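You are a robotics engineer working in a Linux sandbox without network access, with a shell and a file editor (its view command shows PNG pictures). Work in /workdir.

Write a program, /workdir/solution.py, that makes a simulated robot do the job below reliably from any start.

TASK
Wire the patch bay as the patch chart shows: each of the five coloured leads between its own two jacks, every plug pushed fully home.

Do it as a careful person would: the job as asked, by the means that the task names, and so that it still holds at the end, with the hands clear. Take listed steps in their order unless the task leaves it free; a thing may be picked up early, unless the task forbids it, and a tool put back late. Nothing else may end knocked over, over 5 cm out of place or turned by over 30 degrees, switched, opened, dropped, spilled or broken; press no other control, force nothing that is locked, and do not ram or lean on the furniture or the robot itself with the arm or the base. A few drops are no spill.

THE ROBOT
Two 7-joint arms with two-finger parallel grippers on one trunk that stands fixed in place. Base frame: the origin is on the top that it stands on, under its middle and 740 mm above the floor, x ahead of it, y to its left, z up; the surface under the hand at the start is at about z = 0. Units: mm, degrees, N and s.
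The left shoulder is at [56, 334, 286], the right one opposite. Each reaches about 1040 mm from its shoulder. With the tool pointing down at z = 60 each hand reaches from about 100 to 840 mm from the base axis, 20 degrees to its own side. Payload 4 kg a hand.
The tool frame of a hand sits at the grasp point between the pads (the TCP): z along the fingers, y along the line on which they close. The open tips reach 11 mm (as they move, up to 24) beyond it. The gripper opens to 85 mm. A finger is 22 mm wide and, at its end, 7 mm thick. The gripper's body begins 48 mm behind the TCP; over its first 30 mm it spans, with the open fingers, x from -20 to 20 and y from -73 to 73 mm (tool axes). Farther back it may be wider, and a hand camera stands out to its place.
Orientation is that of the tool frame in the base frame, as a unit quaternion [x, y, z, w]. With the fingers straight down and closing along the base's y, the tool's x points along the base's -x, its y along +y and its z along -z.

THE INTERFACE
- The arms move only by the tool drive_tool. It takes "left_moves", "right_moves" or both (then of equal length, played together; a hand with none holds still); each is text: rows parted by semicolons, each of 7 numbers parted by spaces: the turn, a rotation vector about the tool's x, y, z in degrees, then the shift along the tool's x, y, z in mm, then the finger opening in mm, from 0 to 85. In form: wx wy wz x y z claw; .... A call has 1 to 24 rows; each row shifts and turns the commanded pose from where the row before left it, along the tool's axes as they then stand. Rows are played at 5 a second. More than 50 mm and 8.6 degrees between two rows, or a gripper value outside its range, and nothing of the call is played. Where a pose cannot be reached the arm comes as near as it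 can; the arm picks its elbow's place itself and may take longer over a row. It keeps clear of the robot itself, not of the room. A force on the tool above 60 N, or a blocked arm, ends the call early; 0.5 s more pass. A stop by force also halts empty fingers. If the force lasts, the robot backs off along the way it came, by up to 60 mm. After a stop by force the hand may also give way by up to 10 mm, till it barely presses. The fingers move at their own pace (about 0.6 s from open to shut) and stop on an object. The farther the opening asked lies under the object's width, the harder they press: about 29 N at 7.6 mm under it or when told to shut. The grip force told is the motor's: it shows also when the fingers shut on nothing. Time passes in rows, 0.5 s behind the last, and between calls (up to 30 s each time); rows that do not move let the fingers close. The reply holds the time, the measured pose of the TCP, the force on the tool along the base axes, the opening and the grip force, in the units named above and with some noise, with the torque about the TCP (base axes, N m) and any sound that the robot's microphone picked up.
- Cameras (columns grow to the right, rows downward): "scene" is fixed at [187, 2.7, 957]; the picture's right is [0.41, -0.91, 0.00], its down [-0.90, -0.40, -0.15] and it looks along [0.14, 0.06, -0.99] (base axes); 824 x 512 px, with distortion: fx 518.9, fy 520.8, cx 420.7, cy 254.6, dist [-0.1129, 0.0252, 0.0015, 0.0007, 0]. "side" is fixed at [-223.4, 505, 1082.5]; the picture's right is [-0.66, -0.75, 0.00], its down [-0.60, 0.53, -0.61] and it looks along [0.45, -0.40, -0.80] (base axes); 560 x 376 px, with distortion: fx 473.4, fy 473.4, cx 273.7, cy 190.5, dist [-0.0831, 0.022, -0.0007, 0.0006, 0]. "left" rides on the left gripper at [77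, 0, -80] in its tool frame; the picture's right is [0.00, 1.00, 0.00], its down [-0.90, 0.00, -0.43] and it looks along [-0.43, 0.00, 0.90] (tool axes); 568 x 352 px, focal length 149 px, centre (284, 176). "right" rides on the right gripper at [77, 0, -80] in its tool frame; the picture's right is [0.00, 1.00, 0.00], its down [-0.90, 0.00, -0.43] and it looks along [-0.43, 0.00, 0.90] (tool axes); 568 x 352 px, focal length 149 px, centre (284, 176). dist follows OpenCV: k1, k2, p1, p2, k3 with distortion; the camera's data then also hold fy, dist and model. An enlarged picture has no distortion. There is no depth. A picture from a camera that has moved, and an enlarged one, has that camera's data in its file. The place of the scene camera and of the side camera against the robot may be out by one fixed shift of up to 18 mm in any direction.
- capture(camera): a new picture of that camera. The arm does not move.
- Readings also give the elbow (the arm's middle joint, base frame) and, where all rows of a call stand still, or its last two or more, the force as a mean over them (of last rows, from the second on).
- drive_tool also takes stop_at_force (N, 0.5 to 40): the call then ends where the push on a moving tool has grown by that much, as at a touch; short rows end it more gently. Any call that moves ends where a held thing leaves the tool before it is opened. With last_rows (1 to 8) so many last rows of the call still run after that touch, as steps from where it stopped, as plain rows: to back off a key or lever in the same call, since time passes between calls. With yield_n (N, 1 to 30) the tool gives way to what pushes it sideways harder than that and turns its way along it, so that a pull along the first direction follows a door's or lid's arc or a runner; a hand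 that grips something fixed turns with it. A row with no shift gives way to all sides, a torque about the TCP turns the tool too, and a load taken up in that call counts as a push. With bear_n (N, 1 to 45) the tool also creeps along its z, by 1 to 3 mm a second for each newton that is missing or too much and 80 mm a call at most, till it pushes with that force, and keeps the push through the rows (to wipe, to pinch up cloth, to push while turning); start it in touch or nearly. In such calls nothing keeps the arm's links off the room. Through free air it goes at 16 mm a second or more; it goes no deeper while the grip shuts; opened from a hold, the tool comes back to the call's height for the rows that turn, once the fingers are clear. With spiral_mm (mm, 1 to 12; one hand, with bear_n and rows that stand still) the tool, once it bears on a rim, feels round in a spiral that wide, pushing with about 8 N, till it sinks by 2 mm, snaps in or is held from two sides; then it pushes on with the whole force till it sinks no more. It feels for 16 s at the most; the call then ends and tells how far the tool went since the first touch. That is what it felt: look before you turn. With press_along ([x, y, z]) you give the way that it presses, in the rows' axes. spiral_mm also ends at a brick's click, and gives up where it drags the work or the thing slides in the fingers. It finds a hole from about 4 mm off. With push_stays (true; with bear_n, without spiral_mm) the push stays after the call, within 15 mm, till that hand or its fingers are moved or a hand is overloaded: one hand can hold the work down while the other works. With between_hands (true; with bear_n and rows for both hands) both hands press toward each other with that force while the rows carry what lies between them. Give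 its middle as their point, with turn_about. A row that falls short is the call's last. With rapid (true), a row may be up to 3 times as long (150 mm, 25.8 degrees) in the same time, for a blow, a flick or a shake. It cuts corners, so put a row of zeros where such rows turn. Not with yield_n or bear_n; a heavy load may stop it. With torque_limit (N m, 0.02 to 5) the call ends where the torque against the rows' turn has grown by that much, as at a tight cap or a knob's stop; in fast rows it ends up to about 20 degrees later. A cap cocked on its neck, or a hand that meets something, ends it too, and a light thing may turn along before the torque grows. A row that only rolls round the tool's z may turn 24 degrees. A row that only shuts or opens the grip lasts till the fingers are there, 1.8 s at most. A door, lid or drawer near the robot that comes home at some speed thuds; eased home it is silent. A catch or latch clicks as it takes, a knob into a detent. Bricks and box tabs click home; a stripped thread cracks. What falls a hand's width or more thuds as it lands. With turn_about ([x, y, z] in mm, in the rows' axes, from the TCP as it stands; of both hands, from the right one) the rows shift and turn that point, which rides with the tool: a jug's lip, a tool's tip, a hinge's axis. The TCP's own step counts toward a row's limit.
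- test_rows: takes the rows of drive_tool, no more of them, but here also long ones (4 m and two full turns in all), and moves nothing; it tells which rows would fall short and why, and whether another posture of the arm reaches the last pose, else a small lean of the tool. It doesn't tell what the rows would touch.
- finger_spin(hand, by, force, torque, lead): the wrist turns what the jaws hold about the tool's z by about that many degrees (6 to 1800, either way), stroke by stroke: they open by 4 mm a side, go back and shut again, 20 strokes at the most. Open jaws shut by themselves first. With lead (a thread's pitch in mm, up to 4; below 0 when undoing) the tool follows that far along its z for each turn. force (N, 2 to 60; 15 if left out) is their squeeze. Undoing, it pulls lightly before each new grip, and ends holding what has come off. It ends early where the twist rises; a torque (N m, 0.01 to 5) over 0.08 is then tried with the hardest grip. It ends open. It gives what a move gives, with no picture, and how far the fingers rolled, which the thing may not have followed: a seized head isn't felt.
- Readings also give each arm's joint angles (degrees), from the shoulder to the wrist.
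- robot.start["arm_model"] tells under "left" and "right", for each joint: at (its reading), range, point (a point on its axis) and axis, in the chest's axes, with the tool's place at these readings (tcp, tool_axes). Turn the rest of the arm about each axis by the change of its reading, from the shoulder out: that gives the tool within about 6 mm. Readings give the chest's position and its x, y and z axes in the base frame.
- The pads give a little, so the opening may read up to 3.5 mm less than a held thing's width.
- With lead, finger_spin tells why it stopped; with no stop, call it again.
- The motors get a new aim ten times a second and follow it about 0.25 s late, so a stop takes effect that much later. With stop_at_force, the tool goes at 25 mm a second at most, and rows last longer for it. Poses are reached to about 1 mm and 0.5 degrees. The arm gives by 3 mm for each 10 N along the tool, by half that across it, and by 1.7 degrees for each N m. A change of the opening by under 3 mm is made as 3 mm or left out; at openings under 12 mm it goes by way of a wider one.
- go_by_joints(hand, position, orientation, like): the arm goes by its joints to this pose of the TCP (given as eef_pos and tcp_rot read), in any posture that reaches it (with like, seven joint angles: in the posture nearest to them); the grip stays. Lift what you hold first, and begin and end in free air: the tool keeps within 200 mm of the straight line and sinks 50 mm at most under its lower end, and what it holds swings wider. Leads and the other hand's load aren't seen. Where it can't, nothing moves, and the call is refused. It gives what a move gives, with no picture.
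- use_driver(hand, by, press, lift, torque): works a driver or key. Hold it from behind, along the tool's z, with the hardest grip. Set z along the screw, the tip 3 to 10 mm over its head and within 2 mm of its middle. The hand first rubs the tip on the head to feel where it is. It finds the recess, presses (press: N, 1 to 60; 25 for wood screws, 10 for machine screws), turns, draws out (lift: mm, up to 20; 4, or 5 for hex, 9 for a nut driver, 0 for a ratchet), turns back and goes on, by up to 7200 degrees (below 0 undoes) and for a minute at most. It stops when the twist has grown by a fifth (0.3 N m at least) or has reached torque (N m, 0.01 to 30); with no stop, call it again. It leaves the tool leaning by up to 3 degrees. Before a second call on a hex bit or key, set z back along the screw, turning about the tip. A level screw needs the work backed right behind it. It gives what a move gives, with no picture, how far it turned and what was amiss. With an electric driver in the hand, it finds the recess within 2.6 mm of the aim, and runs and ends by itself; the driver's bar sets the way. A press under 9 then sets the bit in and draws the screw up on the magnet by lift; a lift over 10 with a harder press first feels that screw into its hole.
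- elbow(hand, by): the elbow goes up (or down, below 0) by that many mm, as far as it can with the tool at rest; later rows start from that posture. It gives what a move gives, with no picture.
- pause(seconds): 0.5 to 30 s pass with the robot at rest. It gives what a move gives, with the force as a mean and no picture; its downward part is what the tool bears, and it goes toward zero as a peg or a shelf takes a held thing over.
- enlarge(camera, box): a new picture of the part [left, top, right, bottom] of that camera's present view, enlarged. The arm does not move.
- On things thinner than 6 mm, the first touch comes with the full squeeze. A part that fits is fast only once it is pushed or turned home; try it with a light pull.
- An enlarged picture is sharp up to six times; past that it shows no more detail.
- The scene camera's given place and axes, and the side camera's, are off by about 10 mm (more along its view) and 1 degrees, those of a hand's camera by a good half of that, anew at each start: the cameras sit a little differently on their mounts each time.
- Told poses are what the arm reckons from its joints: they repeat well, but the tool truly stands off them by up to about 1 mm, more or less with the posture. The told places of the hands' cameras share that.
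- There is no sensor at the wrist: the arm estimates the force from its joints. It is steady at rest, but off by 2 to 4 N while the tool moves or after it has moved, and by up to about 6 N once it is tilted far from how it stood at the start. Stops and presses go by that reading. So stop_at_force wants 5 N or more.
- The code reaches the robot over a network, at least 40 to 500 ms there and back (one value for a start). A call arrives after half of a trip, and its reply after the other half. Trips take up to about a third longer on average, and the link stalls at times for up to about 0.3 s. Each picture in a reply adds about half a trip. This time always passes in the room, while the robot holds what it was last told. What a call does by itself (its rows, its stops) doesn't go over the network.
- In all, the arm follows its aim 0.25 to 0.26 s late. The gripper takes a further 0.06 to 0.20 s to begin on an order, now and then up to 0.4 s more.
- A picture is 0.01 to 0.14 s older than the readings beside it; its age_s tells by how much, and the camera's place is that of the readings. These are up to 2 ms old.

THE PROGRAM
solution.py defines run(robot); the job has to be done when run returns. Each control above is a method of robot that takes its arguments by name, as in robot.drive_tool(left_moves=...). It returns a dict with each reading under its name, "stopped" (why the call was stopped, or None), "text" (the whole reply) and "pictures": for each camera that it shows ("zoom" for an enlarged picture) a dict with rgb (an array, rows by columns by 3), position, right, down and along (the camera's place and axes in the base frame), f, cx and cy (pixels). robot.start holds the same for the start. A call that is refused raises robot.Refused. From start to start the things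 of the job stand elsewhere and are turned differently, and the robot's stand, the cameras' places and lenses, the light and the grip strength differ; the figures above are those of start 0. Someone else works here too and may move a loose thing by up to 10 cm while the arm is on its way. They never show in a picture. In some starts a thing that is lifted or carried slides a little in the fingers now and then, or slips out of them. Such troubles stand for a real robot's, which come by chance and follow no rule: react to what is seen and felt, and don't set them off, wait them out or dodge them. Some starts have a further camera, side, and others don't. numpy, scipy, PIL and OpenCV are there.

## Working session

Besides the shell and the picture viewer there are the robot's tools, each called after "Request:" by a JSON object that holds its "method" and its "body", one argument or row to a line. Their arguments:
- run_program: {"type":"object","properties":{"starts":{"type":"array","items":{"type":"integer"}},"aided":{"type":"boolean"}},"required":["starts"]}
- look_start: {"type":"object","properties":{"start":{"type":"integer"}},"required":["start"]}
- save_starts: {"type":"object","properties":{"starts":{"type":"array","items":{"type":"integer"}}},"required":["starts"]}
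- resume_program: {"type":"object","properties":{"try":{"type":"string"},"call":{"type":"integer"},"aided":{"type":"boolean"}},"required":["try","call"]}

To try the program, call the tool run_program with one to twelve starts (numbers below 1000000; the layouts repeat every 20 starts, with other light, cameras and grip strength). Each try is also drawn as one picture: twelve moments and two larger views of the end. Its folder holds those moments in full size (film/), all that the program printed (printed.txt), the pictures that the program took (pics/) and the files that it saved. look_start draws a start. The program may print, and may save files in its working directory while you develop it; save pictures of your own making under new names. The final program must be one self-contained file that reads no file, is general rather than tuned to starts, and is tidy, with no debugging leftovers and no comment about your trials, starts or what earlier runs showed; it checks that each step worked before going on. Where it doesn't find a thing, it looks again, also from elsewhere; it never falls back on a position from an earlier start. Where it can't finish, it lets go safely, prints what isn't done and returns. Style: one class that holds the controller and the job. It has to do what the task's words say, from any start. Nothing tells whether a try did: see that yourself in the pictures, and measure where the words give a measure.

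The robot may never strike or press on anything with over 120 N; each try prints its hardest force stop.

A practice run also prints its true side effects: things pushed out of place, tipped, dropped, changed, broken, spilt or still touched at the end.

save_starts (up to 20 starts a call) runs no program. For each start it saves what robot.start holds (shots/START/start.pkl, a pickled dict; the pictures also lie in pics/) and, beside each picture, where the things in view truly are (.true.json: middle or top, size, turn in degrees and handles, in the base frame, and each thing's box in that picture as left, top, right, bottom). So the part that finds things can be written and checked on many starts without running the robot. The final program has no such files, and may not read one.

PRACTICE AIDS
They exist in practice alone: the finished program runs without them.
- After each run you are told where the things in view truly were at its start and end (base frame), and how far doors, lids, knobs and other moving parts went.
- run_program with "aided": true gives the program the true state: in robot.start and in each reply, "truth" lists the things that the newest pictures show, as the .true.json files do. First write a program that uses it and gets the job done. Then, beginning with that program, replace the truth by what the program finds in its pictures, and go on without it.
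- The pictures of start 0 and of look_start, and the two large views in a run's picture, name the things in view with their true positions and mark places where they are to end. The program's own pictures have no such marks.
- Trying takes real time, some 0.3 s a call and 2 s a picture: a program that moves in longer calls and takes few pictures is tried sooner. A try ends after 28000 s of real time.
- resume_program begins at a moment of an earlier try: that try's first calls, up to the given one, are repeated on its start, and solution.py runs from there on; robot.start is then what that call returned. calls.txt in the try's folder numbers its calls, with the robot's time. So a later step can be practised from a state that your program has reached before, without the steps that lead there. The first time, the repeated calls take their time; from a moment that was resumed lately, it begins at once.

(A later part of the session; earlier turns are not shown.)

```bash
cd /workdir; cat src/b_arm.py; cat src/z_dev.py
```

```text
    # ------------------------------------------------------------ arm model

    @staticmethod
    def arm_model(told, chest, axes):
        spins = unit(np.array(told["axis"]) @ axes)
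        return {"at": np.radians(told["at"]), "range": np.radians(told["range"]),
                "points": chest + np.array(told["point"]) @ axes, "spins": spins,
                "skews": np.array([np.cross(np.eye(3), spin) for spin in spins]),
                "tcp": chest + np.array(told["tcp"]) @ axes,
                "axes": Rotation.from_matrix((np.array(told["tool_axes"]) @ axes).T).as_matrix()}

    def forward(self, hand, joints):
        """Tool place and axes, joint places and joint axes for a batch of postures."""
        model = self.models[hand]
        turn, shift = np.tile(np.eye(3), (len(joints), 1, 1)), np.zeros((len(joints), 3))
        points, spins = [], []
        for angle, point, spin, skew in zip((joints - model["at"]).T, model["points"], model["spins"], model["skews"]):
            points.append(turn @ point + shift)
            spins.append(turn @ spin)
            angle = angle[:, None, None]
            turn = turn @ (np.eye(3) + np.sin(angle) * skew + (1 - np.cos(angle)) * (skew @ skew))
            shift = points[-1] - turn @ point
        return turn @ model["tcp"] + shift, turn @ model["axes"], np.stack(points, 1), np.stack(spins, 1)

    def step_toward(self, hand, joints, stances):
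        """One least-squares step of a batch of postures, as the arm takes it, and how far off they were."""
        place, axes, points, spins = self.forward(hand, joints)
        twist = Rotation.from_matrix(axes_of(stances) @ axes.transpose(0, 2, 1)).as_rotvec()
        error = np.hstack([(stances[:, :3] - place) / 1000, twist])
        motion = np.concatenate([np.cross(spins, place[:, None] - points) / 1000, spins], 2)
        low, high = self.models[hand]["range"].T
        free = np.ones(joints.shape)
        for _ in range(2):
            weighted = motion * free[..., None]
            system = motion.transpose(0, 2, 1) @ weighted + 1e-4 * np.eye(6)
            change = np.clip((weighted @ np.linalg.solve(system, error[..., None]))[..., 0], -0.5, 0.5)
            free[(joints + change < low) | (joints + change > high)] = 1e-4
        return np.clip(joints + change, low, high), np.linalg.norm(error * [1000, 1000, 1000, 200, 200, 200], axis=1)

    def posture(self, hand):
        return np.radians(self.readings[hand + "_joint angles"])

    def tool(self, hand):
        axes = Rotation.from_quat(self.readings[hand + "_tcp_rot"]).as_matrix()
        return np.array(self.readings[hand + "_eef_pos"], float), axes

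    def stance(self, hand, near=0.0):
        """The hand's stance, with its heading within half a turn of the one given."""
        stance = stance_of(*self.tool(hand))
        stance[3] = near + wrap(stance[3] - near)
        return stance

    # ------------------------------------------------------------ clearances

    def on_bay(self, points):
        return np.r_[self.bay[:2], BAY_TOP] + points @ turned(self.bay[2]).T

    def in_bay(self, points):
        return (points - np.r_[self.bay[:2], BAY_TOP]) @ turned(self.bay[2])

    def room_distance(self, points):
        """How far points are from the bay, its plugs, the chart and the wall behind the chart."""
        local = self.in_bay(points)
        out = np.concatenate([np.abs(local[..., :2]) - BAY_HALF, local[..., 2:]], -1)
        distance = np.linalg.norm(np.maximum(out, 0), axis=-1) + np.minimum(out.max(-1), 0)
        over = np.maximum(local[..., 2] - (BARREL_HALF - BOOT_END), 0) ** 2
        for jack in self.seated:
            aside = (local[..., 0] - JACKS[jack, 0]) ** 2 + (local[..., 1] - JACKS[jack, 1]) ** 2
            distance = np.minimum(distance, np.sqrt(aside + over) - BARREL_RADIUS)
        return np.minimum(distance, self.chart_distance(points) + 3 - 11 * ramp(points[..., 2], 60, 160))

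    def chart_distance(self, points):
        """How far points are from the chart and from the wall behind it."""
        x, y, z = np.moveaxis((points - np.r_[self.chart[:2], 0]) @ turned(self.chart[2]), -1, 0)
        ahead = z * np.sin(CHART_LEAN) - y * np.cos(CHART_LEAN)
        chart = np.maximum(np.maximum(np.abs(x) - CHART_HALF_WIDTH, z - CHART_TOP), ahead)
        wall = WALL_BEHIND - WALL_ASKEW * np.maximum(np.abs(x) - CHART_HALF_WIDTH, 0) - y
        return np.minimum(chart, wall)

    def body_distance(self, hand, points):
        """How far points are from the mast, the arms' feet and the other arm, unless that is yet to be parked."""
        other = other_than(hand)
        rods = [([-100, 0, 80], [45, 0, 80], 42), ([0, 0, 0], [0, 0, 60], 48), ([0, 0, 100], [-200, 0, 950], 30)]
        for model in self.models.values():
            rods.append((model["points"][1] * [1, 1, 0], model["points"][1], 55))
        if other != self.active:
            tool, _, joints, _ = self.forward(other, self.posture(other)[None])
            chain = [*joints[0, [1, 3, 5]], tool[0]]
            rods += [(a, b, 75) for a, b in zip(chain, chain[1:])]
        return np.min([to_segment(points, np.array(a, float), np.array(b, float)) - r for a, b, r in rods], 0)

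    def hand_clearance(self, hand, places, axes):
        """The least room round the hand in each pose, or slack of its lead; the fingers' ends may touch the desk."""
        points = places[..., None, :] + HAND_BALLS[:, :3] @ np.swapaxes(axes, -1, -2)
        distance = self.room_distance(points)
        rest = points[..., FINGER_BALLS:, :]
        distance[..., FINGER_BALLS:] = np.min(
            [distance[..., FINGER_BALLS:], rest[..., 2], self.body_distance(hand, rest)], 0)
        room = (distance - HAND_BALLS[:, 3]).min(-1)
        if self.anchor is None or not self.holds_plug(hand):
            return room
        return np.minimum(room, TETHER - np.linalg.norm(places - self.anchor, axis=-1))

    def loops(self):
        """For each finished lead, the ends of a line round which its cord is apt to be."""
        return [self.on_bay(JACKS[jacks] + 95 * UP) for jacks in self.wiring.values() if set(jacks) <= set(self.seated)]

    def loop_cost(self, stances):
        """How deep the hand's body is among the cords of the finished leads, in each stance."""
        points = stances[:, None, :3] + HAND_BALLS[-12:, :3] @ axes_of(stances).transpose(0, 2, 1)
        aparts = [(to_segment(points, *loop) - HAND_BALLS[-12:, 3]).min(1) for loop in self.loops()]
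        return sum((0.8 * ramp(apart, 70, -30) for apart in aparts), np.zeros(len(stances)))

    def setback_cost(self, stances):
        """How often something has failed near each stance, counting double where the hand was turned alike."""
        cost = np.zeros(len(stances))
        for failed in self.setbacks:
            alike = np.linalg.norm(wrap(stances[:, 3:] - failed[3:]), axis=1) < 25
            cost += ramp(np.linalg.norm(stances[:, :3] - failed[:3], axis=1), 45, 30) * (1 + alike)
        return cost

    def arm_clearance(self, hand, joints):
        """The least room round the elbow and forearm in each posture."""
        points = self.forward(hand, joints)[2]
        points = np.stack([(points[:, 1] + 2 * points[:, 3]) / 3, points[:, 3],
                           (points[:, 3] + points[:, 4]) / 2, points[:, 4], points[:, 5]], 1)
        distance = np.min([self.room_distance(points), self.body_distance(hand, points), points[..., 2]], 0)
        return (distance - ARM_RADII).min(1)

    # ------------------------------------------------------------ planning

    def strain_of(self, hand, joints, room):
        """How near each posture is to the joints' limits, to a straight elbow or wrist and to the things round it."""
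        low, high = self.models[hand]["range"].T
        slack = np.degrees(np.minimum(joints - low, high - joints))
        return (ramp(slack.min(1), 12, 0) + 2 * ramp(slack[:, [3, 5]].min(1), 8, 0) + 2 * ramp(room, 20, 0)
                + ramp(np.degrees(joints[:, 3]), 40, 15) + ramp(np.degrees(np.abs(joints[:, 5])), 18, 3))

    def follow(self, hand, joints, routes):
        """Plays routes on the model from these postures: each one's strain, inf where it fails, and last posture."""
        length = max(map(len, routes))
        routes = np.array([np.vstack([route, np.tile(route[-1], (length - len(route), 1))]) for route in routes])
        joints, strain = joints.copy(), np.zeros(len(routes))
        tightest = min(self.arm_clearance(hand, self.posture(hand)[None])[0] - 3, 0)
        for row in range(length):
            live = np.flatnonzero(np.isfinite(strain))
            if not len(live):
                break
            now = joints[live]
            for _ in range(3):
                now, error = self.step_toward(hand, now, routes[live, row])
            room = self.arm_clearance(hand, now)
            jump = np.degrees(np.abs(now - joints[live]).max(1))
            cost = self.strain_of(hand, now, room) + ramp(jump, 14, 30)
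            cost[(error > 1.5) | (room < tightest) | (jump > 30)] = np.inf
            joints[live], strain[live] = now, np.maximum(strain[live], cost)
        return strain, joints

    def postures_for(self, hand, stances):
        """For each stance, elbow-up postures with the elbow swung differently; NaN where there is none."""
        foot = self.models[hand]["points"][1]
        wrists = stances[:, :3] - 310 * axes_of(stances)[..., 2] - foot
        spin = self.models[hand]["spins"][0, 2]
        found = []
        for swing in (0, -35, 35, -70, 70):
            joints = np.tile(np.radians([0.0, 30, swing, 95, 0, 60, 0]), (len(stances), 1))
            place, _, points, _ = self.forward(hand, joints[:1])
            joints[:, 0] = np.radians(wrap(spin * (heading_of(wrists) - heading_of(points[0, 5] - foot))))
            place, axes, _, spins = self.forward(hand, joints)
            want = axes_of(stances)[..., 0]
            joints[:, 6] = np.clip(np.arctan2(np.sum(np.cross(axes[..., 0], want) * spins[:, 6], 1),
                                              np.sum(axes[..., 0] * want, 1)), -3.0, 3.0)
            for _ in range(14):
                joints, error = self.step_toward(hand, joints, stances)
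            joints[error > 0.5] = np.nan
            found.append(joints)
        return np.stack(found, 1)

    def swing_is_clear(self, hand, start, end):
        """Whether the arm stays clear, and near the straight line, while its joints go from start to end.

        A hand that holds a lead has to keep pointing down, or the cord would fall over it.
        """
        joints = np.linspace(start, end, 25)
        places, axes, _, _ = self.forward(hand, joints)
        return (places[:, 2].min() > min(places[0, 2], places[-1, 2]) - 25
                and to_segment(places, places[0], places[-1] + 0.01).max() < 180
                and (axes[:, 2, 2].max() < -0.3 or not self.holds_plug(hand))
                and self.hand_clearance(hand, places, axes).min() > 0 and self.arm_clearance(hand, joints).min() > 0)

    def reachable(self, hand, choices, stance_in=lambda choice: choice["stance"]):
        """The choices whose stance the arm can take with room for its hand and elbow, each with the strain of it."""
        if not choices:
            return []
        stances, places = np.unique([stance_in(choice) for choice in choices], axis=0, return_inverse=True)
        postures = self.postures_for(hand, stances).reshape(-1, 7)
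        room = self.arm_clearance(hand, np.nan_to_num(postures))
        strains = np.where((room > 0) & np.isfinite(postures[:, 0]), self.strain_of(hand, postures, room), np.inf)
        strains = strains.reshape(len(stances), -1).min(1)
        strains[self.hand_clearance(hand, stances[:, :3], axes_of(stances)) < 0] = np.inf
        return [dict(choice, strain=strain) for choice, strain in zip(choices, strains[places.ravel()]) if strain < np.inf]

    def clear_batches(self, hand, options):
        """The cheapest of the options whose routes leave the hand room, some at a time."""
        clear = (option for option in sorted(options, key=lambda option: option["cost"])
                 if self.route_clearance(hand, option["route"]) >= 0)
        return islice(iter(lambda: list(islice(clear, 40)), []), 5)

    def choose(self, hand, options):
        """The cheapest option that the arm can play, with its "hand", "lead_in" and "swing" filled in; or None.

        An option has a cost and a route of stances. The hand rises, comes over the route's
        beginning, either in a straight line or by a swing of its joints, and sinks to it. Stances
        for "later" have to be within reach from the route's end once the other arm has made room.
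        """
        for batch in self.clear_batches(hand, options):
            for plan in sorted(self.ways_into(hand, batch), key=lambda plan: plan["cost"]):
                if plan["swing"] is None or self.swing_is_clear(hand, self.risen_posture(hand), plan["swing"]):
                    return plan
        return None

    def playable(self, hand, options):
        """The cheapest option whose route the hand can play from where it is; or None."""
        for batch in self.clear_batches(hand, options):
            routes = [in_rows([self.stance(hand, option["route"][0][3]), *option["route"]]) for option in batch]
            costs, _ = self.follow(hand, np.tile(self.posture(hand), (len(batch), 1)), routes)
            if np.isfinite(costs).any():
                return batch[np.argmin(costs + [option["cost"] for option in batch])]
        return None

    def ways_into(self, hand, options):
        """A plan for each way in which the arm can come to an option's route and play it."""
        here, posture = self.stance(hand), self.posture(hand)
        tightest = min(self.route_clearance(hand, [here]) - 3, 0)
        tops = np.array([raised(option["route"][0], SAFE_Z) for option in options])
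        trials = []
        for option, top, postures in zip(options, tops, self.postures_for(hand, tops)):
            for laps in (-360, 0, 360):
                start = np.r_[here[:3], top[3] + wrap(here[3] - top[3]) + laps, here[4:]]
                lead_in = [start, raised(start, SAFE_Z), top]
                if abs(start[3] - top[3]) < 300 and self.route_clearance(hand, lead_in) >= tightest:
                    trials.append((dict(option, lead_in=lead_in, swing=None), posture, len(in_rows(lead_in)) / 50))
            trials += [(dict(option, lead_in=[top], swing=joints), joints, 0.4 + np.abs(joints - posture).max() / 4)
                       for joints in postures if np.isfinite(joints).all()]
        if not trials:
            return []
        strains, ends = self.follow(hand, np.array([joints for _, joints, _ in trials]),
                                    [in_rows([*plan["lead_in"], *plan["route"]]) for plan, _, _ in trials])
        if "later" in options[0]:
            active, self.active = self.active, other_than(hand)
            strains += self.follow(hand, ends, [in_rows([plan["route"][-1], *plan["later"]]) for plan, _, _ in trials])[0]
            self.active = active
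        return [dict(plan, hand=hand, cost=plan["cost"] + effort + strain)
                for (plan, _, effort), strain in zip(trials, strains) if np.isfinite(strain)]

    def risen_posture(self, hand):
        joints = self.posture(hand)[None]
        here = self.stance(hand)
        for stance in in_rows([here, raised(here, SAFE_Z)]):
            for _ in range(2):
                joints, _ = self.step_toward(hand, joints, stance[None])
        return joints[0]

    def route_clearance(self, hand, route):
        rows = in_rows(route)
        return self.hand_clearance(hand, rows[:, :3], axes_of(rows)).min()



import pickle, time, functools, traceback
np.set_printoptions(precision=1, suppress=True, linewidth=200)
MAX_PLACES = 10


class Proxy:
    def __init__(self, robot):
        self._r = robot; self.start = robot.start; self.Refused = robot.Refused; self.n = 0; self.zooms = 0; self.truth = None; self.t = 0
    def __getattr__(self, name):
        def call(**kw):
            try: r = getattr(self._r, name)(**kw)
            except self.Refused as e:
                print("    !! refused after call", self.n, name, str(e)[:400], {k: np.round(v, 2).tolist() for k, v in kw.items() if k in ("position", "like")}); raise
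            self.n += 1
            self.t = r.get("t", self.t); self.truth = r.get("truth", self.truth)
            if name == "enlarge": self.zooms += 1
            if r.get("stopped") and "stop_at_force" not in kw: print("    !! call", self.n, r["stopped"])
            if "heard" in r["text"] and "snap" not in r["text"]: print("    !! call", self.n, r["text"][r["text"].index("heard"):][:60])
            return r
        return call


class Dev(PatchBayJob):
    pics = []
    places = 0
    STATE = "openings parked active casts print_map mounts bay chart wiring seated loose desk setbacks proud".split()
    def say(self, *a): print(f"[{self.robot.n} t{self.robot.t:.0f} r{time.time()-self.t0:.0f}]", *a, flush=True)
    def true_plugs(self, colour):
        return [t for t in self.robot.truth or [] if t["name"] == colour + " plug"]
    def photograph(self, hand, points, radius):
        p = super().photograph(hand, points, radius)
        self.pics.append(dict(p, rgb=None, zoom=self.robot.zooms, call=self.robot.n, hand=hand, tool=self.tool(hand), truth=self.robot.truth, bay=self.bay.copy(), tag=getattr(self, "tag", None)))
        self.tag = None
        return p
    def calibrate(self, hand):
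        ok = super().calibrate(hand); self.say("calib", hand, ok, "res", np.round(np.max(getattr(self, "last_quality", 0)), 2), np.round(self.mounts.get(hand, 0), 2).tolist(), self.bay); return ok
    def survey(self, target, *a, **k):
        ok = super().survey(target, *a, **k)
        self.say("survey", self.active, self.in_bay(target[:3])[:2].round(), "" if ok else "SURVEY FAILED", " ".join(k[0] + str(np.r_[self.in_bay(p[:3]) + UP * BAY_TOP, wrap(p[3] - self.bay[2]), p[4]].round().astype(int).tolist()).replace(" ", "") for k, v in self.loose.items() for p in v)); return ok
    def wire(self, colour, variety=0.0):
        self.states[self.robot.n] = pickle.dumps({k: getattr(self, k) for k in self.STATE})
        self.places += 1
        if self.places > MAX_PLACES: raise RuntimeError("dev cap")
        self.colour = colour; self.say("WIRE", colour); super().wire(colour, variety)
    def best_pick(self, plugs):
        plan = super().best_pick(plugs)
        if plan: self.say(" pick", plan["hand"], "cost %.1f" % plan["cost"], "angle", plan["grasp"]["hold"][3], "roll", plan["grasp"]["roll"], "head %.0f" % wrap(plan["route"][3][3] - self.bay[2]), "swing" * (plan["swing"] is not None))
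        else: self.say(" NO PICK", plugs)
        return plan
    def begin(self, plan):
        r = super().begin(plan)
        if "spot" in plan: self.say(" show", plan["hand"], "first", plan["first"], {h[0]: (w["jack"], round(wrap(w["stance"][3] - self.bay[2])), int(w["hold"][3]), "anew" * ("anew" in w)) for h, w in plan["ways"].items()}, "cost %.1f" % plan["cost"], "heads %.0f/%.0f" % (wrap(plan["route"][0][3] - self.bay[2]), wrap(plan["stance"][3] - self.bay[2])), "z %.0f slant %.0f" % (plan["spot"][2], plan["route"][0][5]), "swing" * (plan["swing"] is not None), "" if r else "FAILED")
        elif not r: self.say("  BEGIN FAILED", plan["hand"], plan["swing"] is not None, self.stance(plan["hand"]), plan["route"][0], self.readings["stopped"])
        return r
    def park(self, hand):
        super().park(hand)
        if hand not in self.parked: self.say("  PARK FAILED", hand, self.stance(hand), self.readings[hand + "_joint angles"])
    def lift(self, hand):
        super().lift(hand)
        if self.readings["stopped"] or self.tool(hand)[0][2] < 400 or not self.holds_plug(hand): self.say("  LIFT", self.stance(hand), self.readings["stopped"], self.readings[hand + "_contact_force"], self.readings[hand + "_opening"])
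    def find_hanging(self, pictures, colour, near, reach, least):
        r = super().find_hanging(pictures, colour, near, reach, least); p, fit, edges, every = self.last_hang; tr = ""
        for q in self.pics[-2:]: q["tag"] = ("hang", colour, near, reach)
        for t in self.true_plugs(colour):
            d = plug_points(p, (10,))[0] - t["centre"]
            if t["centre"][2] < 400: tr = ("true tilt", t.get("tilt"), "err", d @ turned(self.stance(self.active)[3]))
        self.say("  hang", "NONE" * (r is None), "off", (p[:3] - near) @ turned(self.stance(self.active)[3]), "tilt %.0f fit %.2f edges %.2f" % (p[4] + 90, fit, edges), np.round(every, 2).tolist(), *tr); return r
    def catch(self, hand, *a):
        r = super().catch(hand, *a)
        if r is None: self.say("  CATCH FAILED", self.trail[-5:])
        else: self.say("  caught angle", r[3], "head %.0f" % wrap(self.stance(hand)[3] - self.bay[2]), self.stance(hand)[4:])
        return r
    def hand_over(self, hand, low): self.say("  HAND OVER"); super().hand_over(hand, low)
    def take_seated(self, jack): self.say("  PULL", jack); return super().take_seated(jack)
    def sight(self, plan, colour):
        r = super().sight(plan, colour)
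        if r is None: self.say("  NOT SIGHTED", self.loose[colour], self.readings["stopped"])
        return r
    def take(self, plan, plug):
        g = super().take(plan, plug)
        if g is None: self.say("  TAKE FAILED", self.trail[-5:], plug)
        return g
    def drive(self, hand, rows, **guard):
        r = super().drive(hand, rows, **guard); self.trail = getattr(self, "trail", [])[-8:] + [(self.robot.n, round(self.readings[hand + "_opening"]), round(self.readings[hand + "_eef_pos"][2]), "stop" * (not r))]; return r
    def rise_of(self, views, jack):
        r = super().rise_of(views, jack); self.rises.append("%d:%.0f/%.2f" % (jack, *r)); return r
    def inspect(self):
        self.rises = []; old = set(self.seated); super().inspect(); self.say("inspect", " ".join(self.rises), "STRUCK" * bool(old - set(self.seated)), old - set(self.seated) or "", self.proud or "")
    def measure_hold(self, hand, hold):
        self.tag = ("hold", self.colour, hold); r = super().measure_hold(hand, hold); h = self.last_hold[0]
        place, axes = self.tool(hand); tr = ""
        for t in self.true_plugs(self.colour):
            c = (np.array(t["centre"]) - place) @ axes
            if np.linalg.norm(c) < 60: tr = ("true", t.get("tilt"), "dcentre", held_point(h, 10) - c)
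        self.hold_text = (h - hold, "%.2f" % self.last_hold[2], "tilt %.1f" % np.degrees(np.arccos(-(axes @ hold_way(h))[2])), *tr)
        if r is None or self.last_hold[2] < 1.15 or abs(h[3] - hold[3]) > 10: self.say("  HOLD", "NONE" * (r is None), *self.hold_text)
        return r
    def line_up(self, hand, jack, hold):
        r = super().line_up(hand, jack, hold); self.line_text = (jack, self.bay, np.round(self.last_quality, 2).tolist(), *getattr(self, "hold_text", ()))
        if r is None: self.say("  LINE UP FAILED", *self.line_text, self.readings[hand + "_opening"])
        return r
    def enter(self, hand, home, offsets):
        self.last_tips = []; r = super().enter(hand, home, offsets)
        if r is None: self.tag = "stuck"; self.photograph(hand, home[:3] - 25 * UP, 45.0)
        if r is None or np.abs(r - home).max() > 0: self.say("  ENTER", "MISSED" if r is None else ((r - home)[:3] @ turned(home[3]))[:2], np.array(self.last_tips), *self.line_text)
        return r
    def push_home(self, hand, home):
        r = super().push_home(hand, home)
        if not r: self.tag = "stuck"; self.photograph(hand, home[:3] - 25 * UP, 45.0)
        self.say("  push" if r else "  PUSH FAILED", np.array(self.last_push), *getattr(self, "line_text", ())[:1], "head %.0f" % wrap(home[3] - self.bay[2]), *getattr(self, "hold_text", ())); return r
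    def wiring_order(self):
        r = super().wiring_order(); self.say("order", " ".join("%s%.1f" % (c[0], self.last_costs[c, frozenset(r[:k])] ** (2 / 3)) for k, c in enumerate(r))); return r
    def lay_down(self, hand): super().lay_down(hand); self.say("  LAID DOWN", self.in_bay(self.tool(hand)[0]))
    def look_for_bay(self, hand):
        old = self.bay.copy(); r = super().look_for_bay(hand)
        if np.abs(self.bay - old).max() > 4: self.say("  BAY", r, self.bay - old, "%.2f" % self.last_quality)
        return r


def resumed(robot, name, call):
    J = Dev.__new__(Dev); P = Proxy(robot); now = robot.start
    P.start = pickle.load(open(f"/workdir/runs/{name}/log.pkl", "rb")).get("start") or pickle.load(open(f"/workdir/shots/{name.split('start')[1]}/start.pkl", "rb"))
    J.__init__(P); J.readings = now; P.n = call; J.t0 = time.time(); J.pics = []; J.states = {}
    states = pickle.load(open(f"/workdir/runs/{name}/log.pkl", "rb"))["states"]
    for k, v in pickle.loads(states[max(c for c in states if c <= call)]).items(): setattr(J, k, v)
    return J


def finish(J, todo):
    try:
        todo()
    except Exception:
        print(traceback.format_exc()[-900:] if "dev cap" not in traceback.format_exc() else "DEV CAP")
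    pickle.dump({"pics": J.pics, "states": J.states, "start": J.robot.start}, open("log.pkl", "wb"))
    J.say("END seated", len(J.seated), "places", J.places)


def run(robot):
    J = Dev(Proxy(robot)); J.t0 = time.time(); J.pics = []; J.states = {}
    finish(J, J.run)
```

```bash
cd /workdir; cat x4.py; echo ------; cat x5.py; cat dev.py; ls runs shots/8 shots/8/pics; cat shots/8/pics/000_scene.true.json | head -80
```

```text
WHICH = 0
def run(robot):
    J = Dev(Proxy(robot)); J.t0 = time.time(); J.pics = []; J.states = {}
    def todo():
        J.find_things(); J.mounts = {h: np.zeros(6) for h in HANDS}
        J.wiring = {'green': [3, 8], 'blue': [2, 7], 'red': [0, 10], 'white': [1, 11], 'yellow': [5, 6]}
        J.take_turn("left"); J.take_turn("right")
        def truth():
            r = J.robot.capture(camera="scene"); b, share, _ = J.find_bay(r["pictures"]["scene"], J.bay[:2], (110, 110))
            return np.r_[b, share], [t for t in r["truth"] if t["name"] == "yellow plug"]
        b0, P = truth()
        P = P if len(P) == 2 else [t for t in robot.start["truth"] if t["name"] == "yellow plug"]
        BB = pickle.load(open("/workdir/bays.pkl", "rb")); J.bay = np.array(min((BB[i] for i in (0, 6, 8, 10, 13, 16, 17)), key=lambda b: np.linalg.norm(b - J.bay)), float); print(J.bay, b0)
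        plugs = []
        for t in P:
            h = max((t["yaw"] + 90, t["yaw"] - 90), key=lambda h: -(level(h) @ turned(J.bay[2]))[1])
            plugs.append(np.r_[np.array(t["centre"]) - 10 * level(h), h, 0])
        plugs.sort(key=lambda p: J.in_bay(p[:3])[0]); plug = plugs[WHICH]; J.loose["yellow"] = plugs
        plan = J.best_pick([plug]); hand = J.active
        J.begin(plan); J.move(hand, plan["route"][:2]); print("hold", J.take(plan, plug))
        ray = J.in_bay(plug_points(plug, -np.arange(30.0, 190.0, 5)))[:, :2]
        out = np.linalg.norm(np.maximum(np.abs(ray) - BAY_HALF, 0), axis=1)
        k = np.argmin(out + np.arange(len(ray)) * 0.3); entry = J.on_bay(np.r_[ray[k], 0]); print("entry", ray[k], out[k])
        here = J.stance(hand); old = b0[:3]
        def top(z): return np.r_[entry[:2] + 12 * level(plug[3])[:2], z, here[3], 0, here[5]]
        print(J.play(hand, [[shifted(here, 50 * UP), top(z)] for z in (110, 130, 160)], range(3), stop_at_force=15))
        for z in range(150, 481, 40):
            ok = J.play(hand, [[top(z)], [np.r_[top(z)[:5], 0]], [np.r_[top(z)[:5], -45]]], range(3), stop_at_force=18)
            b, P = truth()
            J.say(z, ok, J.readings[hand + "_contact_force"], round(J.readings[hand + "_opening"]), b[:3] - old if len(b) else None, b[3:], [J.in_bay(np.array(t["centre"])).round().tolist() for t in P])
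    finish(J, todo)
------

WHICH = 1
def run(robot):
    J = Dev(Proxy(robot)); J.t0 = time.time(); J.pics = []; J.states = {}
    def todo():
        J.find_things(); J.mounts = {h: np.zeros(6) for h in HANDS}
        J.wiring = {'green': [3, 8], 'blue': [2, 7], 'red': [0, 10], 'white': [1, 11], 'yellow': [5, 6]}
        J.take_turn("left"); J.take_turn("right")
        def truth():
            r = J.robot.capture(camera="scene"); b, share, _ = J.find_bay(r["pictures"]["scene"], J.bay[:2], (110, 110))
            return np.r_[b, share], [t for t in r["truth"] if t["name"] == "yellow plug"]
        b0, P = truth()
        P = P if len(P) == 2 else [t for t in robot.start["truth"] if t["name"] == "yellow plug"]
        BB = pickle.load(open("/workdir/bays.pkl", "rb")); J.bay = np.array(min((BB[i] for i in (8, 10, 13, 16, 17)), key=lambda b: np.linalg.norm(b - J.bay)), float); print(J.bay, b0)
        plugs = []
        for t in P:
            h = max((t["yaw"] + 90, t["yaw"] - 90), key=lambda h: -(level(h) @ turned(J.bay[2]))[1])
            plugs.append(np.r_[np.array(t["centre"]) - 10 * level(h), h, 0])
        plugs.sort(key=lambda p: J.in_bay(p[:3])[0]); plug = plugs[WHICH]; J.loose["yellow"] = plugs
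        plan = J.best_pick([plug]); hand = J.active
        J.begin(plan); J.move(hand, plan["route"][:2]); print("hold", J.take(plan, plug))
        here = J.stance(hand); old = b0[:3]
        def show(tag, ok):
            b, P = truth()
            J.say(tag, ok, J.readings[hand + "_contact_force"], round(J.readings[hand + "_opening"]), b[:3] - old, b[3:], [J.in_bay(np.array(t["centre"])).round().tolist() for t in P])
        def at(x, y, z): return [[np.r_[J.on_bay(np.array([x, y, z - 53.0])), here[3] + t, 0, sl]] for t in (40, 0, 80) for sl in (20, 0)]
        J.move(hand, [shifted(here, 45 * UP)]); show("up", 1)
        for x in range(180, 461, 35):
            ok = J.play(hand, at(x, -130, 70), range(6), stop_at_force=12); show(x, ok)
            if np.linalg.norm(J.readings[hand + "_contact_force"]) > 11: break
    finish(J, todo)
import pickle,json,glob,time,sys,types,os
src=''.join(open(f).read() for f in sorted(glob.glob('/workdir/src/[a-y]_*.py')))
exec(compile(src,'solution','exec'))
from PIL import Image
def load(p):
    d=json.load(open(p+'.json')); d={k:(np.array(v) if isinstance(v,list) else v) for k,v in d.items()}
    d['rgb']=np.array(Image.open(p+'.png').convert('RGB')); return d
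def truth(i):
    th={}
    for f in sorted(glob.glob(f'/workdir/shots/{i}/pics/*.true.json')):
        for t in json.load(open(f))['things']: th[(t['name'],tuple(t['centre']))]=t
    return list(th.values())
def job(i):
    s=pickle.load(open(f'/workdir/shots/{i%20}/start.pkl','rb')); return PatchBayJob(types.SimpleNamespace(start=s))
np.set_printoptions(precision=2,suppress=True,linewidth=160)
def runlog(name):
    d=glob.glob(f'/workdir/runs/{name}*')[0] if not os.path.isdir(f'/workdir/runs/{name}') else f'/workdir/runs/{name}'
    L=pickle.load(open(d+'/log.pkl','rb')); fs=sorted(glob.glob(d+'/pics/*_zoom.png'),key=lambda f:int(os.path.basename(f).split('_')[0]))
    for p in L['pics']: p['file']=fs[p['zoom']-1] if p['zoom']<=len(fs) else None
    return L
def rgb(p):
    if p['rgb'] is None: p['rgb']=np.array(Image.open(p['file']).convert('RGB'))
    return p
def montage(ims,cols,w=480,labels=None,out='/workdir/v/a.png'):
    h=int(w*352/568); T=[]
    for k,im in enumerate(ims):
        c=cv2.resize(np.ascontiguousarray(im[...,::-1]),(w,h),interpolation=cv2.INTER_AREA if w<568 else cv2.INTER_CUBIC)
        if labels: cv2.putText(c,str(labels[k]),(4,14),0,0.5,(0,255,255),1)
        T.append(c)
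    while len(T)%cols: T.append(np.zeros_like(T[0]))
    cv2.imwrite(out,np.vstack([np.hstack(T[i:i+cols]) for i in range(0,len(T),cols)]))
def show(name,calls,cols=4,w=480):
    P=[p for p in runlog(name)['pics'] if p['call'] in calls and p['file']]
    montage([rgb(p)['rgb'] for p in P],cols,w,[p['call'] for p in P])
runs:
002_start2
003_start0
004_start0
005_start0
006_start0
007_start0
008_start0
008_start1
008_start2
008_start3
009_start0
009_start3
010_start0
010_start3
011_start0
011_start3
012_start3
013_start3
014_start0
014_start3
015_start0
016_start21
016_start24
017_start21
017_start24
018_start24
019_start21
019_start24
020_start21
021_start21
022_start21
023_start21
024_start21
025_start28
025_start30
026_start10
026_start13
026_start16
026_start8
027_start10
027_start8
028_start10
028_start16
029_start10
029_start16

shots/8:
pics
start.pkl

shots/8/pics:
000_left.json
000_left.png
000_left.true.json
000_right.json
000_right.png
000_right.true.json
000_scene.json
000_scene.png
000_scene.true.json
000_side.json
000_side.png
000_side.true.json
{"time_s": 0.0, "things": [{"name": "red patch lead", "centre": [511.0, 418.0, 3.0], "corners": [[448.0, 477.0, 7.0], [535.0, 351.0, 2.0], [563.0, 365.0, 2.0], [482.0, 499.0, 7.0]], "top_z": 7.0, "box": [530, 228, 572, 328]}, {"name": "red plug", "centre": [462.0, 529.0, 7.0], "size": [14.0, 14.0, 76.0], "yaw": -146.0, "tilt": 90, "foot_top_z": [0.0, 14.0], "box": [566, 189, 578, 233]}, {"name": "red plug", "centre": [428.0, 507.0, 7.0], "size": [14.0, 14.0, 76.0], "yaw": -146.0, "tilt": 90, "foot_top_z": [0.0, 14.0], "box": [543, 185, 553, 228]}, {"name": "yellow patch lead", "centre": [268.0, 207.0, 3.0], "corners": [[196.0, 256.0, 7.0], [182.0, 219.0, 7.0], [329.0, 169.0, 2.0], [340.0, 198.0, 2.0]], "top_z": 7.0, "box":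 [320, 220, 359, 263]}, {"name": "yellow plug", "centre": [163.0, 269.0, 7.0], "size": [14.0, 14.0, 76.0], "yaw": -111.0, "tilt": 90, "foot_top_z": [0.0, 14.0], "box": [325, 180, 345, 221]}, {"name": "yellow plug", "centre": [148.0, 232.0, 7.0], "size": [14.0, 14.0, 76.0], "yaw": -112.0, "tilt": 90, "foot_top_z": [0.0, 14.0], "box": [303, 190, 323, 232]}, {"name": "blue patch lead", "centre": [191.0, 16.0, 3.0], "corners": [[127.0, 73.0, 7.0], [217.0, -49.0, 2.0], [242.0, -30.0, 2.0], [159.0, 96.0, 7.0]], "top_z": 7.0, "box": [214, 270, 259, 370]}, {"name": "blue plug", "centre": [138.0, 125.0, 7.0], "size": [14.0, 14.0, 76.0], "yaw": -145.0, "tilt": 90, "foot_top_z": [0.0, 14.0], "box": [255, 230, 268, 275]}, {"name": "blue plug", "centre": [106.0, 102.0, 7.0], "size": [14.0, 14.0, 76.0], "yaw": -145.0, "tilt": 90, "foot_top_z": [0.0, 14.0], "box": [231, 227, 246, 271]}, {"name": "green patch lead", "centre": [481.0, 166.0, 3.0], "corners": [[518.0, 227.0, 2.0], [408.0, 120.0, 7.0], [436.0, 92.0, 7.0], [541.0, 208.0, 2.0]], "top_z": 7.0, "box": [378, 363, 481, 400]}, {"name": "green plug", "centre": [382.0, 95.0, 7.0], "size": [14.0, 14.0, 76.0], "yaw": -45.0, "tilt": 90, "foot_top_z": [0.0, 14.0], "box": [329, 366, 378, 376]}, {"name": "green plug", "centre": [410.0, 67.0, 7.0], "size": [14.0, 14.0, 76.0], "yaw": -45.0, "tilt": 90, "foot_top_z": [0.0, 14.0], "box": [330, 391, 378, 402]}, {"name": "white patch lead", "centre": [418.0, 394.0, 4.0], "corners": [[328.0, 377.0, 7.0], [328.0, 377.0, 7.0], [489.0, 396.0, 6.0], [488.0, 423.0, 7.0]], "top_z": 7.0, "box": [450, 217, 544, 280]}, {"name": "white plug", "centre": [322.0, 430.0, 7.0], "size": [14.0, 14.0, 76.0], "yaw": -126.0, "tilt": 90, "foot_top_z": [0.0, 14.0], "box": [465, 175, 478, 218]}, {"name": "white plug",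 "centre": [299.0, 398.0, 7.0], "size": [14.0, 14.0, 76.0], "yaw": -126.0, "tilt": 90, "foot_top_z": [0.0, 14.0], "box": [441, 179, 454, 223]}, {"name": "patch chart", "centre": [527.0, -20.0, 133.0], "size": [420.0, 193.0, 265.0], "yaw": -131.0, "tilt": 0, "foot_top_z": [0.0, 265.0], "box": [187, 411, 534, 531]}]}
```

```bash
cd /workdir; cat src/e_plugs.py
```

```text
    # ------------------------------------------------------------ the plugs

    @staticmethod
    def tint_map(picture, colour):
        """For each pixel, how much it has a lead's colour and how dark it is."""
        red, blue, light = log_hue(cv2.GaussianBlur(picture["rgb"], (0, 0), 0.7), picture["cast"])
        usual = np.percentile(light, 60)
        hue = np.array(HUES[colour])
        if colour == "white":
            tint = ramp(np.hypot(red - hue[0], blue - hue[1]), 0.24, 0.1) * ramp(light, usual - 0.45, usual - 0.1)
        else:
            along = (red * hue[0] + blue * hue[1]) / np.hypot(*hue)
            tint = ramp(along / np.hypot(*hue), 0.4, 0.68) * ramp(along / (np.hypot(red, blue) + 1e-6), 0.8, 0.92)
        return np.dstack([tint, ramp(light, usual - 0.25, usual - 0.8)]).astype(np.float32)

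    @staticmethod
    def plug_score(picture, tints, plugs):
        """How well each of a batch of plug poses fits a picture: about 1 for a true one, 0 for none."""
        middle, axis = plugs[:, :3], pin_way(plugs)
        sight = unit(middle - picture["position"])
        across = unit(np.cross(axis, sight) + 1e-9)
        away, lengthwise = np.cross(across, axis), np.cross(sight, across)
        facing = np.sign(np.sum(axis * sight, 1))[:, None]
        frame = np.stack([axis, across, -facing * away, lengthwise], 1)

        def side(sign, margins):
            return [(t, sign * (BARREL_RADIUS + m), 0, 0) for t in (-15, -9, -3, 3, 9, 15) for m in margins]

        def ends(margins):
            return [(t * BARREL_HALF, s * 5.0, t * 4.9, t * m) for t in (-1, 1) for s in (-1, 1) for m in margins]

        def mean_at(spots):
            return sample(picture, tints, middle[:, None] + np.array(spots, float) @ frame).mean(1)

        inner, outer = (-0.6, -2.0, -5.0), (0.6, 2.0, 4.5)
        inside, beyond = mean_at(side(-1, inner) + side(1, inner) + 2 * ends(inner)), mean_at(ends(outer))
        beside = np.sort([mean_at(side(sign, outer))[:, 0] for sign in (-1, 1)], 0)     # its twin may lie on one side
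        boot, pin = (mean_at([(t * end, 0, 0, 0) for t in (21, 23, 25)]) for end in (-1, 1))
        return inside[:, 0] - 0.5 * beyond[:, 0] - [0.4, 0.1] @ beside + 0.2 * (boot[:, 1] - pin[:, 1])

    @staticmethod
    def edge_map(picture, blur):
        """For each pixel, the products of the colour gradients, taken against the light round it: xx, xy and yy."""
        light = np.square(picture["rgb"].astype(np.float32) + 8)
        image, gain = cv2.GaussianBlur(light, (0, 0), blur), cv2.GaussianBlur(light, (0, 0), blur + 3) ** -0.75
        gx, gy = (cv2.Scharr(image, -1, *order) * gain * (blur / 128) for order in ((1, 0), (0, 1)))
        return np.dstack([(gx * gx).sum(2), (gx * gy).sum(2), (gy * gy).sum(2)])

    @staticmethod
    def edge_score(picture, edges, plugs):
        """How strong the edges are along the outline of each of a batch of plug poses."""
        middle, axis = plugs[:, None, :3], pin_way(plugs)[:, None]
        t, aside, off, weights, slope = OUTLINE.T
        centres = middle + t[:, None] * axis
        sight = unit(centres - picture["position"])
        across = unit(np.cross(axis, sight) + 1e-9)
        away = np.cross(across, axis)
        side = np.where(OUTLINE_KIND == 1, -np.sign(t * np.sum(axis * sight, -1)), -1.0)
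        points = centres + aside[:, None] * across + (side * off)[..., None] * away
        tangents = np.where(OUTLINE_KIND[:, None] == 0, axis + slope[:, None] * across, unit(
            off[:, None] * across - (side * aside)[..., None] * away))
        x, y = np.moveaxis(unit(project(picture, points + tangents) - project(picture, points) + 1e-9), -1, 0)
        xx, xy, yy = np.moveaxis(sample(picture, edges, points, cv2.INTER_CUBIC), -1, 0)
        normal = np.sqrt(np.maximum(y * y * xx - 2 * x * y * xy + x * x * yy, 0))
        along = np.sqrt(np.maximum(x * x * xx + 2 * x * y * xy + y * y * yy, 0))
        return np.log1p(np.maximum(normal - 0.7 * along, 0) / 0.25) @ weights / weights.sum()

    def floor_under(self, points):
        return BAY_TOP * np.all(np.abs(self.in_bay(points)[..., :2]) < BAY_HALF, -1)

    def barrel_rays(self, picture, tints):
        """Rays from the camera to the blobs of a colour that are as thick as a barrel."""
        barrel = picture["f"] * 2 * BARREL_RADIUS / picture["position"][2]
        blobs = cv2.GaussianBlur(tints[..., 0], (0, 0), barrel / 2.2) - cv2.GaussianBlur(tints[..., 0], (0, 0), 2 * barrel)
        size = int(1.5 * barrel) | 1
        rows, cols = np.nonzero((blobs == cv2.dilate(blobs, np.ones((size, size)))) & (blobs > 0.27))
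        best = np.argsort(-blobs[rows, cols])[:12]
        rays = ray_of(picture, np.column_stack([cols[best], rows[best]]))
        return rays[rays[:, 2] < -0.2]

    def plug_scorer(self, pictures, colour):
        """A function that scores plug poses in these pictures: by colour, or by blurred or sharp edges too."""
        tints = [self.tint_map(picture, colour) for picture in pictures]
        for picture in pictures:
            if "edges" not in picture:
                picture["edges"] = [self.edge_map(picture, blur) for blur in (2.2, 1.0)]

        def score(plugs, sharpness=None):
            fits = [self.plug_score(picture, tint, plugs) for picture, tint in zip(pictures, tints)]
            fit = (np.mean(fits, 0) + np.min(fits, 0)) / 2
            if sharpness is None:
                return fit
            edges = [self.edge_score(picture, picture["edges"][sharpness], plugs) for picture in pictures]
            return np.mean(edges, 0) + (1.0, 0.4)[sharpness] * fit

        return score, tints

    def find_plugs(self, pictures, colour):
        """The plugs of a colour that a pair of pictures shows, each with its score, the plainest first."""
        fit_of, tints = self.plug_scorer(pictures, colour)

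        def score(plugs, sharpness=None):
            ends = plug_points(plugs, (-BARREL_HALF, BARREL_HALF, PIN_TIP - 3))
            sunk = np.maximum([4.0, 4.0, 0.0] + self.floor_under(ends) * [1, 1, 0] - ends[..., 2], 0).max(1)
            return fit_of(plugs, sharpness) - 0.02 * sunk

        def polish(start):
            rough, _ = self.search(lambda plugs: score(plugs, 0), start, [1.5, 1.5, 2.5, 4, 9], rounds=6, count=100)
            return self.search(lambda plugs: score(plugs, 1), rough, [0.5, 0.5, 1, 1, 3], rounds=9, count=100)

        def rough_fit(origin, ray):
            """The best fit on or right beside a ray that is none of the plugs known so far."""
            trials = np.column_stack([origin + np.outer((heights - origin[2]) / ray[2], ray), headings, rises])
            flat = trials[(heights == heights[0]) & (rises == 0)]
            trials = np.vstack([trials, *(flat + [x, y, 0, 0, 0] for x, y, _ in grid((12, 12), 4).reshape(-1, 3))])
            for plug in known:
                trials = trials[np.linalg.norm(np.cross(trials[:, :3] - origin, unit(plug[:3] - origin)), axis=1) > 11]
            scores = score(trials) - 0.001 * np.abs(trials[:, 4]) if len(trials) else np.zeros(1)
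            best = (None, 0.0)
            for _ in range(4):
                if scores.max() > 0.35 and best[1] < 0.8:
                    start = trials[np.argmax(scores)]
                    best = max(best, self.search(score, start, [3, 3, 3, 8, 10], rounds=6, count=80), key=lambda pair: pair[1])
                    scores[np.abs(wrap(trials[:, 3] - start[3])) < 45] = 0.0
            return best

        def is_new(plug):
            return self.room_distance(plug[:3]) > -2 and all(
                to_segment(plug_points(plug, (-8, 0, 8)), *plug_points(other, (-45, BARREL_HALF))).min() > 10 for other in known)

        heights, headings, rises = (x.ravel() for x in np.meshgrid(
            np.r_[7.0, 14:130:8], np.arange(0, 360, 20.0), [0, -30, 30, -60, -85]))
        known = [self.seated_plug(jack) for jack in self.seated]
        found = []
        for picture, tint in zip(pictures, tints):
            for ray in self.barrel_rays(picture, tint):
                for _ in range(2):
                    plug, fit = rough_fit(picture["position"], ray)
                    if fit < 0.6 or not is_new(plug):
                        break
                    tilts = (0, -25, -50, -75) if plug[2] > 18 else (0,)
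                    plug, edges = max((polish(np.r_[plug[:3], plug[3] + turn, tilt]) for turn in (0, 180) for tilt in tilts),
                                      key=lambda pair: pair[1])
                    if is_new(plug):
                        known.append(plug)
                        found.append((plug, fit_of(plug[None])[0], edges))
        return sorted(found, key=lambda each: -each[1])

    @staticmethod
    def spot_map(picture, image, place, radius):
        """For each pixel of an image, how much it stands out as part of a spot of about this radius at a place."""
        size = radius * picture["f"] / ((place - picture["position"]) @ picture["along"])
        disc = cv2.getStructuringElement(cv2.MORPH_ELLIPSE, (int(4 * size) | 1,) * 2)
        return cv2.morphologyEx(cv2.GaussianBlur(image, (0, 0), size / 2.5), cv2.MORPH_TOPHAT, disc)

    def find_hanging(self, pictures, colour, near, reach, least):
        """The plug that a pair of pictures shows hanging pin down within reach of a place; or None.

        It is sought round the spots that both pictures show as dark as its boot or of its barrel's colour.
        """
        fit_of, tints = self.plug_scorer(pictures, colour)
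        boots = [self.spot_map(picture, -log_grey(picture), near, 3.8) for picture in pictures]
        barrels = [self.spot_map(picture, tint[..., 0], near, BARREL_RADIUS + 2) for picture, tint in zip(pictures, tints)]

        def in_both(images, points):
            return np.min([sample(picture, image, points) for picture, image in zip(pictures, images)], 0)

        def posed(trials):
            """Plug poses for places and tilts toward x and y."""
            return np.column_stack([trials[:, :3], heading_of(trials[:, 3:]), np.hypot(*trials[:, 3:].T) - 90])

        def score(trials, sharpness):
            dark = in_both(boots, plug_points(posed(trials), [BOOT_MIDDLE]))[:, 0]
            return fit_of(posed(trials), sharpness) + 0.3 * ramp(dark, 0.1, 0.6) - ramp(np.hypot(*trials[:, 3:].T), 45, 75)

        def polish(start):
            rough, _ = self.search(lambda trials: score(trials, 0), start, [2, 2, 3, 5, 5], rounds=6, count=100)
            return self.search(lambda trials: score(trials, 1), rough, [0.7, 0.7, 0.7, 2, 2], rounds=9, count=100)

        tilted = np.pad(grid((49, 49), 7).reshape(-1, 3)[:, :2], ((0, 0), (3, 0)))
        space = near + grid((reach, reach), 3).reshape(-1, 1, 3) + np.outer(np.arange(-0.7 * reach, reach, 3), UP)
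        starts = []
        for images, along, count in ((boots, BOOT_MIDDLE, 50), (barrels, 0.0, 30)):
            spots, marks = (space - along * UP).reshape(-1, 3), in_both(images, space - along * UP).ravel()
            for _ in range(count):
                spots, marks = spots[marks > 0.15], marks[marks > 0.15]
                if len(spots):
                    spot = spots[np.argmax(marks)]
                    trials = np.column_stack([spot - along * pin_way(posed(tilted)), tilted[:, 3:]])
                    scores = score(trials, 0)
                    starts.append((trials[np.argmax(scores)], scores.max()))
                    marks[np.linalg.norm(spots - spot, axis=1) < 7] = 0.0
        found = [polish(start) for start, _ in sorted(starts, key=lambda pair: -pair[1])[:6]]
        best, plainness = max(found, key=lambda pair: pair[1], default=(np.r_[near, 0, 0], 0.0))
        self.last_hang = (posed(best[None])[0], fit_of(posed(best[None]))[0], plainness, sorted(e for _, e in found))
        return posed(best[None])[0] if plainness > least else None

    def seated_plug(self, jack):
        return np.r_[self.on_bay(JACKS[jack]) + UP * (BARREL_HALF + self.proud.get(jack, 0.0)), 0.0, -90.0]

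    def open_jacks(self, colour):
        return [jack for jack in self.wiring[colour] if jack not in self.seated]

    def loose_plugs(self, pictures, colour):
        """The plugs of a colour that show plainly in a pair of pictures and are not seated."""
        plugs = [plug for plug, fit, edges in self.find_plugs(pictures, colour) if fit > 0.68 and fit + edges > 2.03]
        return [self.settled(plug, pictures) for plug in plugs[:len(self.open_jacks(colour))]]

    def settled(self, plug, pictures):
        """A plug that seems near the surface under it, moved along the line of sight to rest on that surface."""
        ends = plug_points(plug, (-BARREL_HALF, BARREL_HALF, PIN_TIP - 2))
        thickness = np.array([BARREL_RADIUS, BARREL_RADIUS, 0]) * np.cos(np.radians(plug[4])) + [0, 0, 2.5]
        gap = np.min(ends[:, 2] - thickness - self.floor_under(ends))
        sight = plug[:3] - np.mean([picture["position"] for picture in pictures], 0)
        if abs(gap) > np.linalg.norm(sight) / 70:
            return plug
        return np.r_[plug[:3] - gap * sight / min(sight[2], -0.5 * np.linalg.norm(sight)), plug[3:]]

    def take_pair(self, hand, route, target, radius):
        """Pictures of a target from each of two stances, or None if the hand doesn't get there."""
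        pictures = []
        for stance in route:
            if not self.move(hand, [stance]):
                return None
            pictures.append(self.photograph(hand, target, radius))
        return pictures

    def note_plugs(self, pictures, colours):
        """Brings what is known of the loose plugs of these colours up to date from a pair of pictures."""
        def in_view(plug):
            pixels = np.array([project(picture, plug[:3]) / picture["rgb"].shape[1::-1] for picture in pictures])
            return np.all((pixels > 0.08) & (pixels < 0.92))

        for colour in colours:
            seen = self.loose_plugs(pictures, colour)
            unseen = [old for old in self.loose[colour]
                      if not in_view(old) and all(np.linalg.norm(old[:3] - new[:3]) > 15 for new in seen)]
            self.loose[colour] = (seen + unseen)[:len(self.open_jacks(colour))]
            self.desk += [plug[:2] for plug in seen if plug[2] < 10]

    def survey(self, spot, variety=0.0):
        """Looks down on a spot of the desk and notes the bay and the loose plugs; False if no hand can."""
        target = np.r_[spot[:2], 0.0]
        for hand in (self.active, other_than(self.active)):
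            options = [dict(view, cost=view["cost"] + variety * self.random.random())
                       for view in self.views_of(hand, target, 360.0, sweep=90.0)]
            if hand != self.active:
                if not self.choose(hand, options):
                    break
                self.take_turn(hand)
            plan = self.choose(hand, options)
            pictures = plan and self.begin(plan) and self.take_pair(hand, plan["route"], target, 190.0)
            if pictures:
                if not self.track_bay(pictures[1], least=0.33):
                    self.look_for_bay(hand)
                self.note_plugs(pictures, [colour for colour in self.wiring if self.open_jacks(colour)])
                return True
        return False

    def search_desk(self, colours, count, enough, variety=0.0):
        """Surveys so many spots at most, until enough of the loose plugs of each of these colours are known."""
        spots = self.on_bay(np.array([[x, y, -BAY_TOP] for x, y in (
            (225, -40), (-225, -40), (40, 130), (0, -150), (0, 0), (-190, 110), (230, 110), (-180, -170), (180, -170),
            (380, -30), (-380, -30), (0, -280))], float))
        for spot in spots[:count]:
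            if all(len(self.loose[colour]) >= enough for colour in colours):
                return
            self.survey(spot, variety=variety)

    def rise_of(self, views, jack):
        """How far a jack's plug stands proud in these views of the bay, and how plainly it shows at all."""
        rises = np.arange(-3.0, PIN_LENGTH - 1)
        fits = [self.plug_score(picture, self.tint_map(picture, self.seated[jack]),
                                np.array([[*places[jack] + (BARREL_HALF + rise) * UP, 0.0, -90.0] for rise in rises]))
                for picture, places in views]
        fit = np.cbrt(np.mean(np.maximum(fits, 0) ** 3, 0))
        return rises[np.argmax(fit + 0.04 * (rises == 0))], fit.max()

    def measure_hold(self, hand, hold):
        """How the plug sits in the fingers now, if it was last known to sit in this hold; None if it doesn't show."""
        place, axes = self.tool(hand)
        picture = self.photograph(hand, place + np.array([held_point(hold, t) for t in (-26, 46)]) @ axes.T, 16.0)
        edges = [self.edge_map(picture, blur) for blur in (2.2, 1.0)]
        contact = held_point(hold, -AHEAD)

        def score(holds, sharpness):
            ways = hold_way(holds)
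            way = ways @ axes.T
            plugs = np.column_stack([place + holds[:, :3] @ axes.T, heading_of(way), np.degrees(np.arcsin(way[:, 2]))])
            moved = held_point(holds, -AHEAD) - contact
            along = np.sum(moved * ways, 1)
            changes = np.column_stack([np.linalg.norm((moved - along[:, None] * ways)[:, ::2], axis=1) / 0.8, along / 2.5,
                                       moved[:, 1] / 1.0, (holds[:, 3:] - hold[3:]) / 2.0])
            return self.edge_score(picture, edges[sharpness], plugs) - 0.025 * np.log1p(changes ** 2 / 3).sum(1)

        def moved_by(turn, slide):
            start = hold + [0, 0, 0, turn, 0]
            start[:3] = contact + (AHEAD + slide) * hold_way(start)
            return start

        def polish(start):
            return self.search(lambda holds: score(holds, 1), start, [0.7, 0.3, 0.7, 2, 0.7], rounds=10, count=120)

        starts = [moved_by(turn, slide) for turn in (-26, -13, 0, 13, 26, 40) for slide in (-6, -2, 2, 7, 12)]
        rough = [self.search(lambda holds: score(holds, 0), start, [1.5, 0.6, 1.5, 4, 1.5], rounds=4, count=64) for start in starts]
        rough.sort(key=lambda pair: -pair[1])
        found, fit = max((polish(start) for start, _ in rough[:6]), key=lambda pair: pair[1])
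        sight = unit(found[:3] - CAMERA_AT)
        found, fit = max([(found, fit)] + [polish(found + np.r_[deeper * sight, turn, 0])
                                           for deeper, turn in ((-6, 0), (-3, 0), (3, 0), (6, 0), (-2, -5), (2, 5))],
                         key=lambda pair: pair[1])
        self.last_hold = (found, 0, fit)
        return found if fit > 1.08 or (fit > 0.8 and np.linalg.norm((found - hold) / [6, 3, 6, 14, 6]) < 1) else None
```

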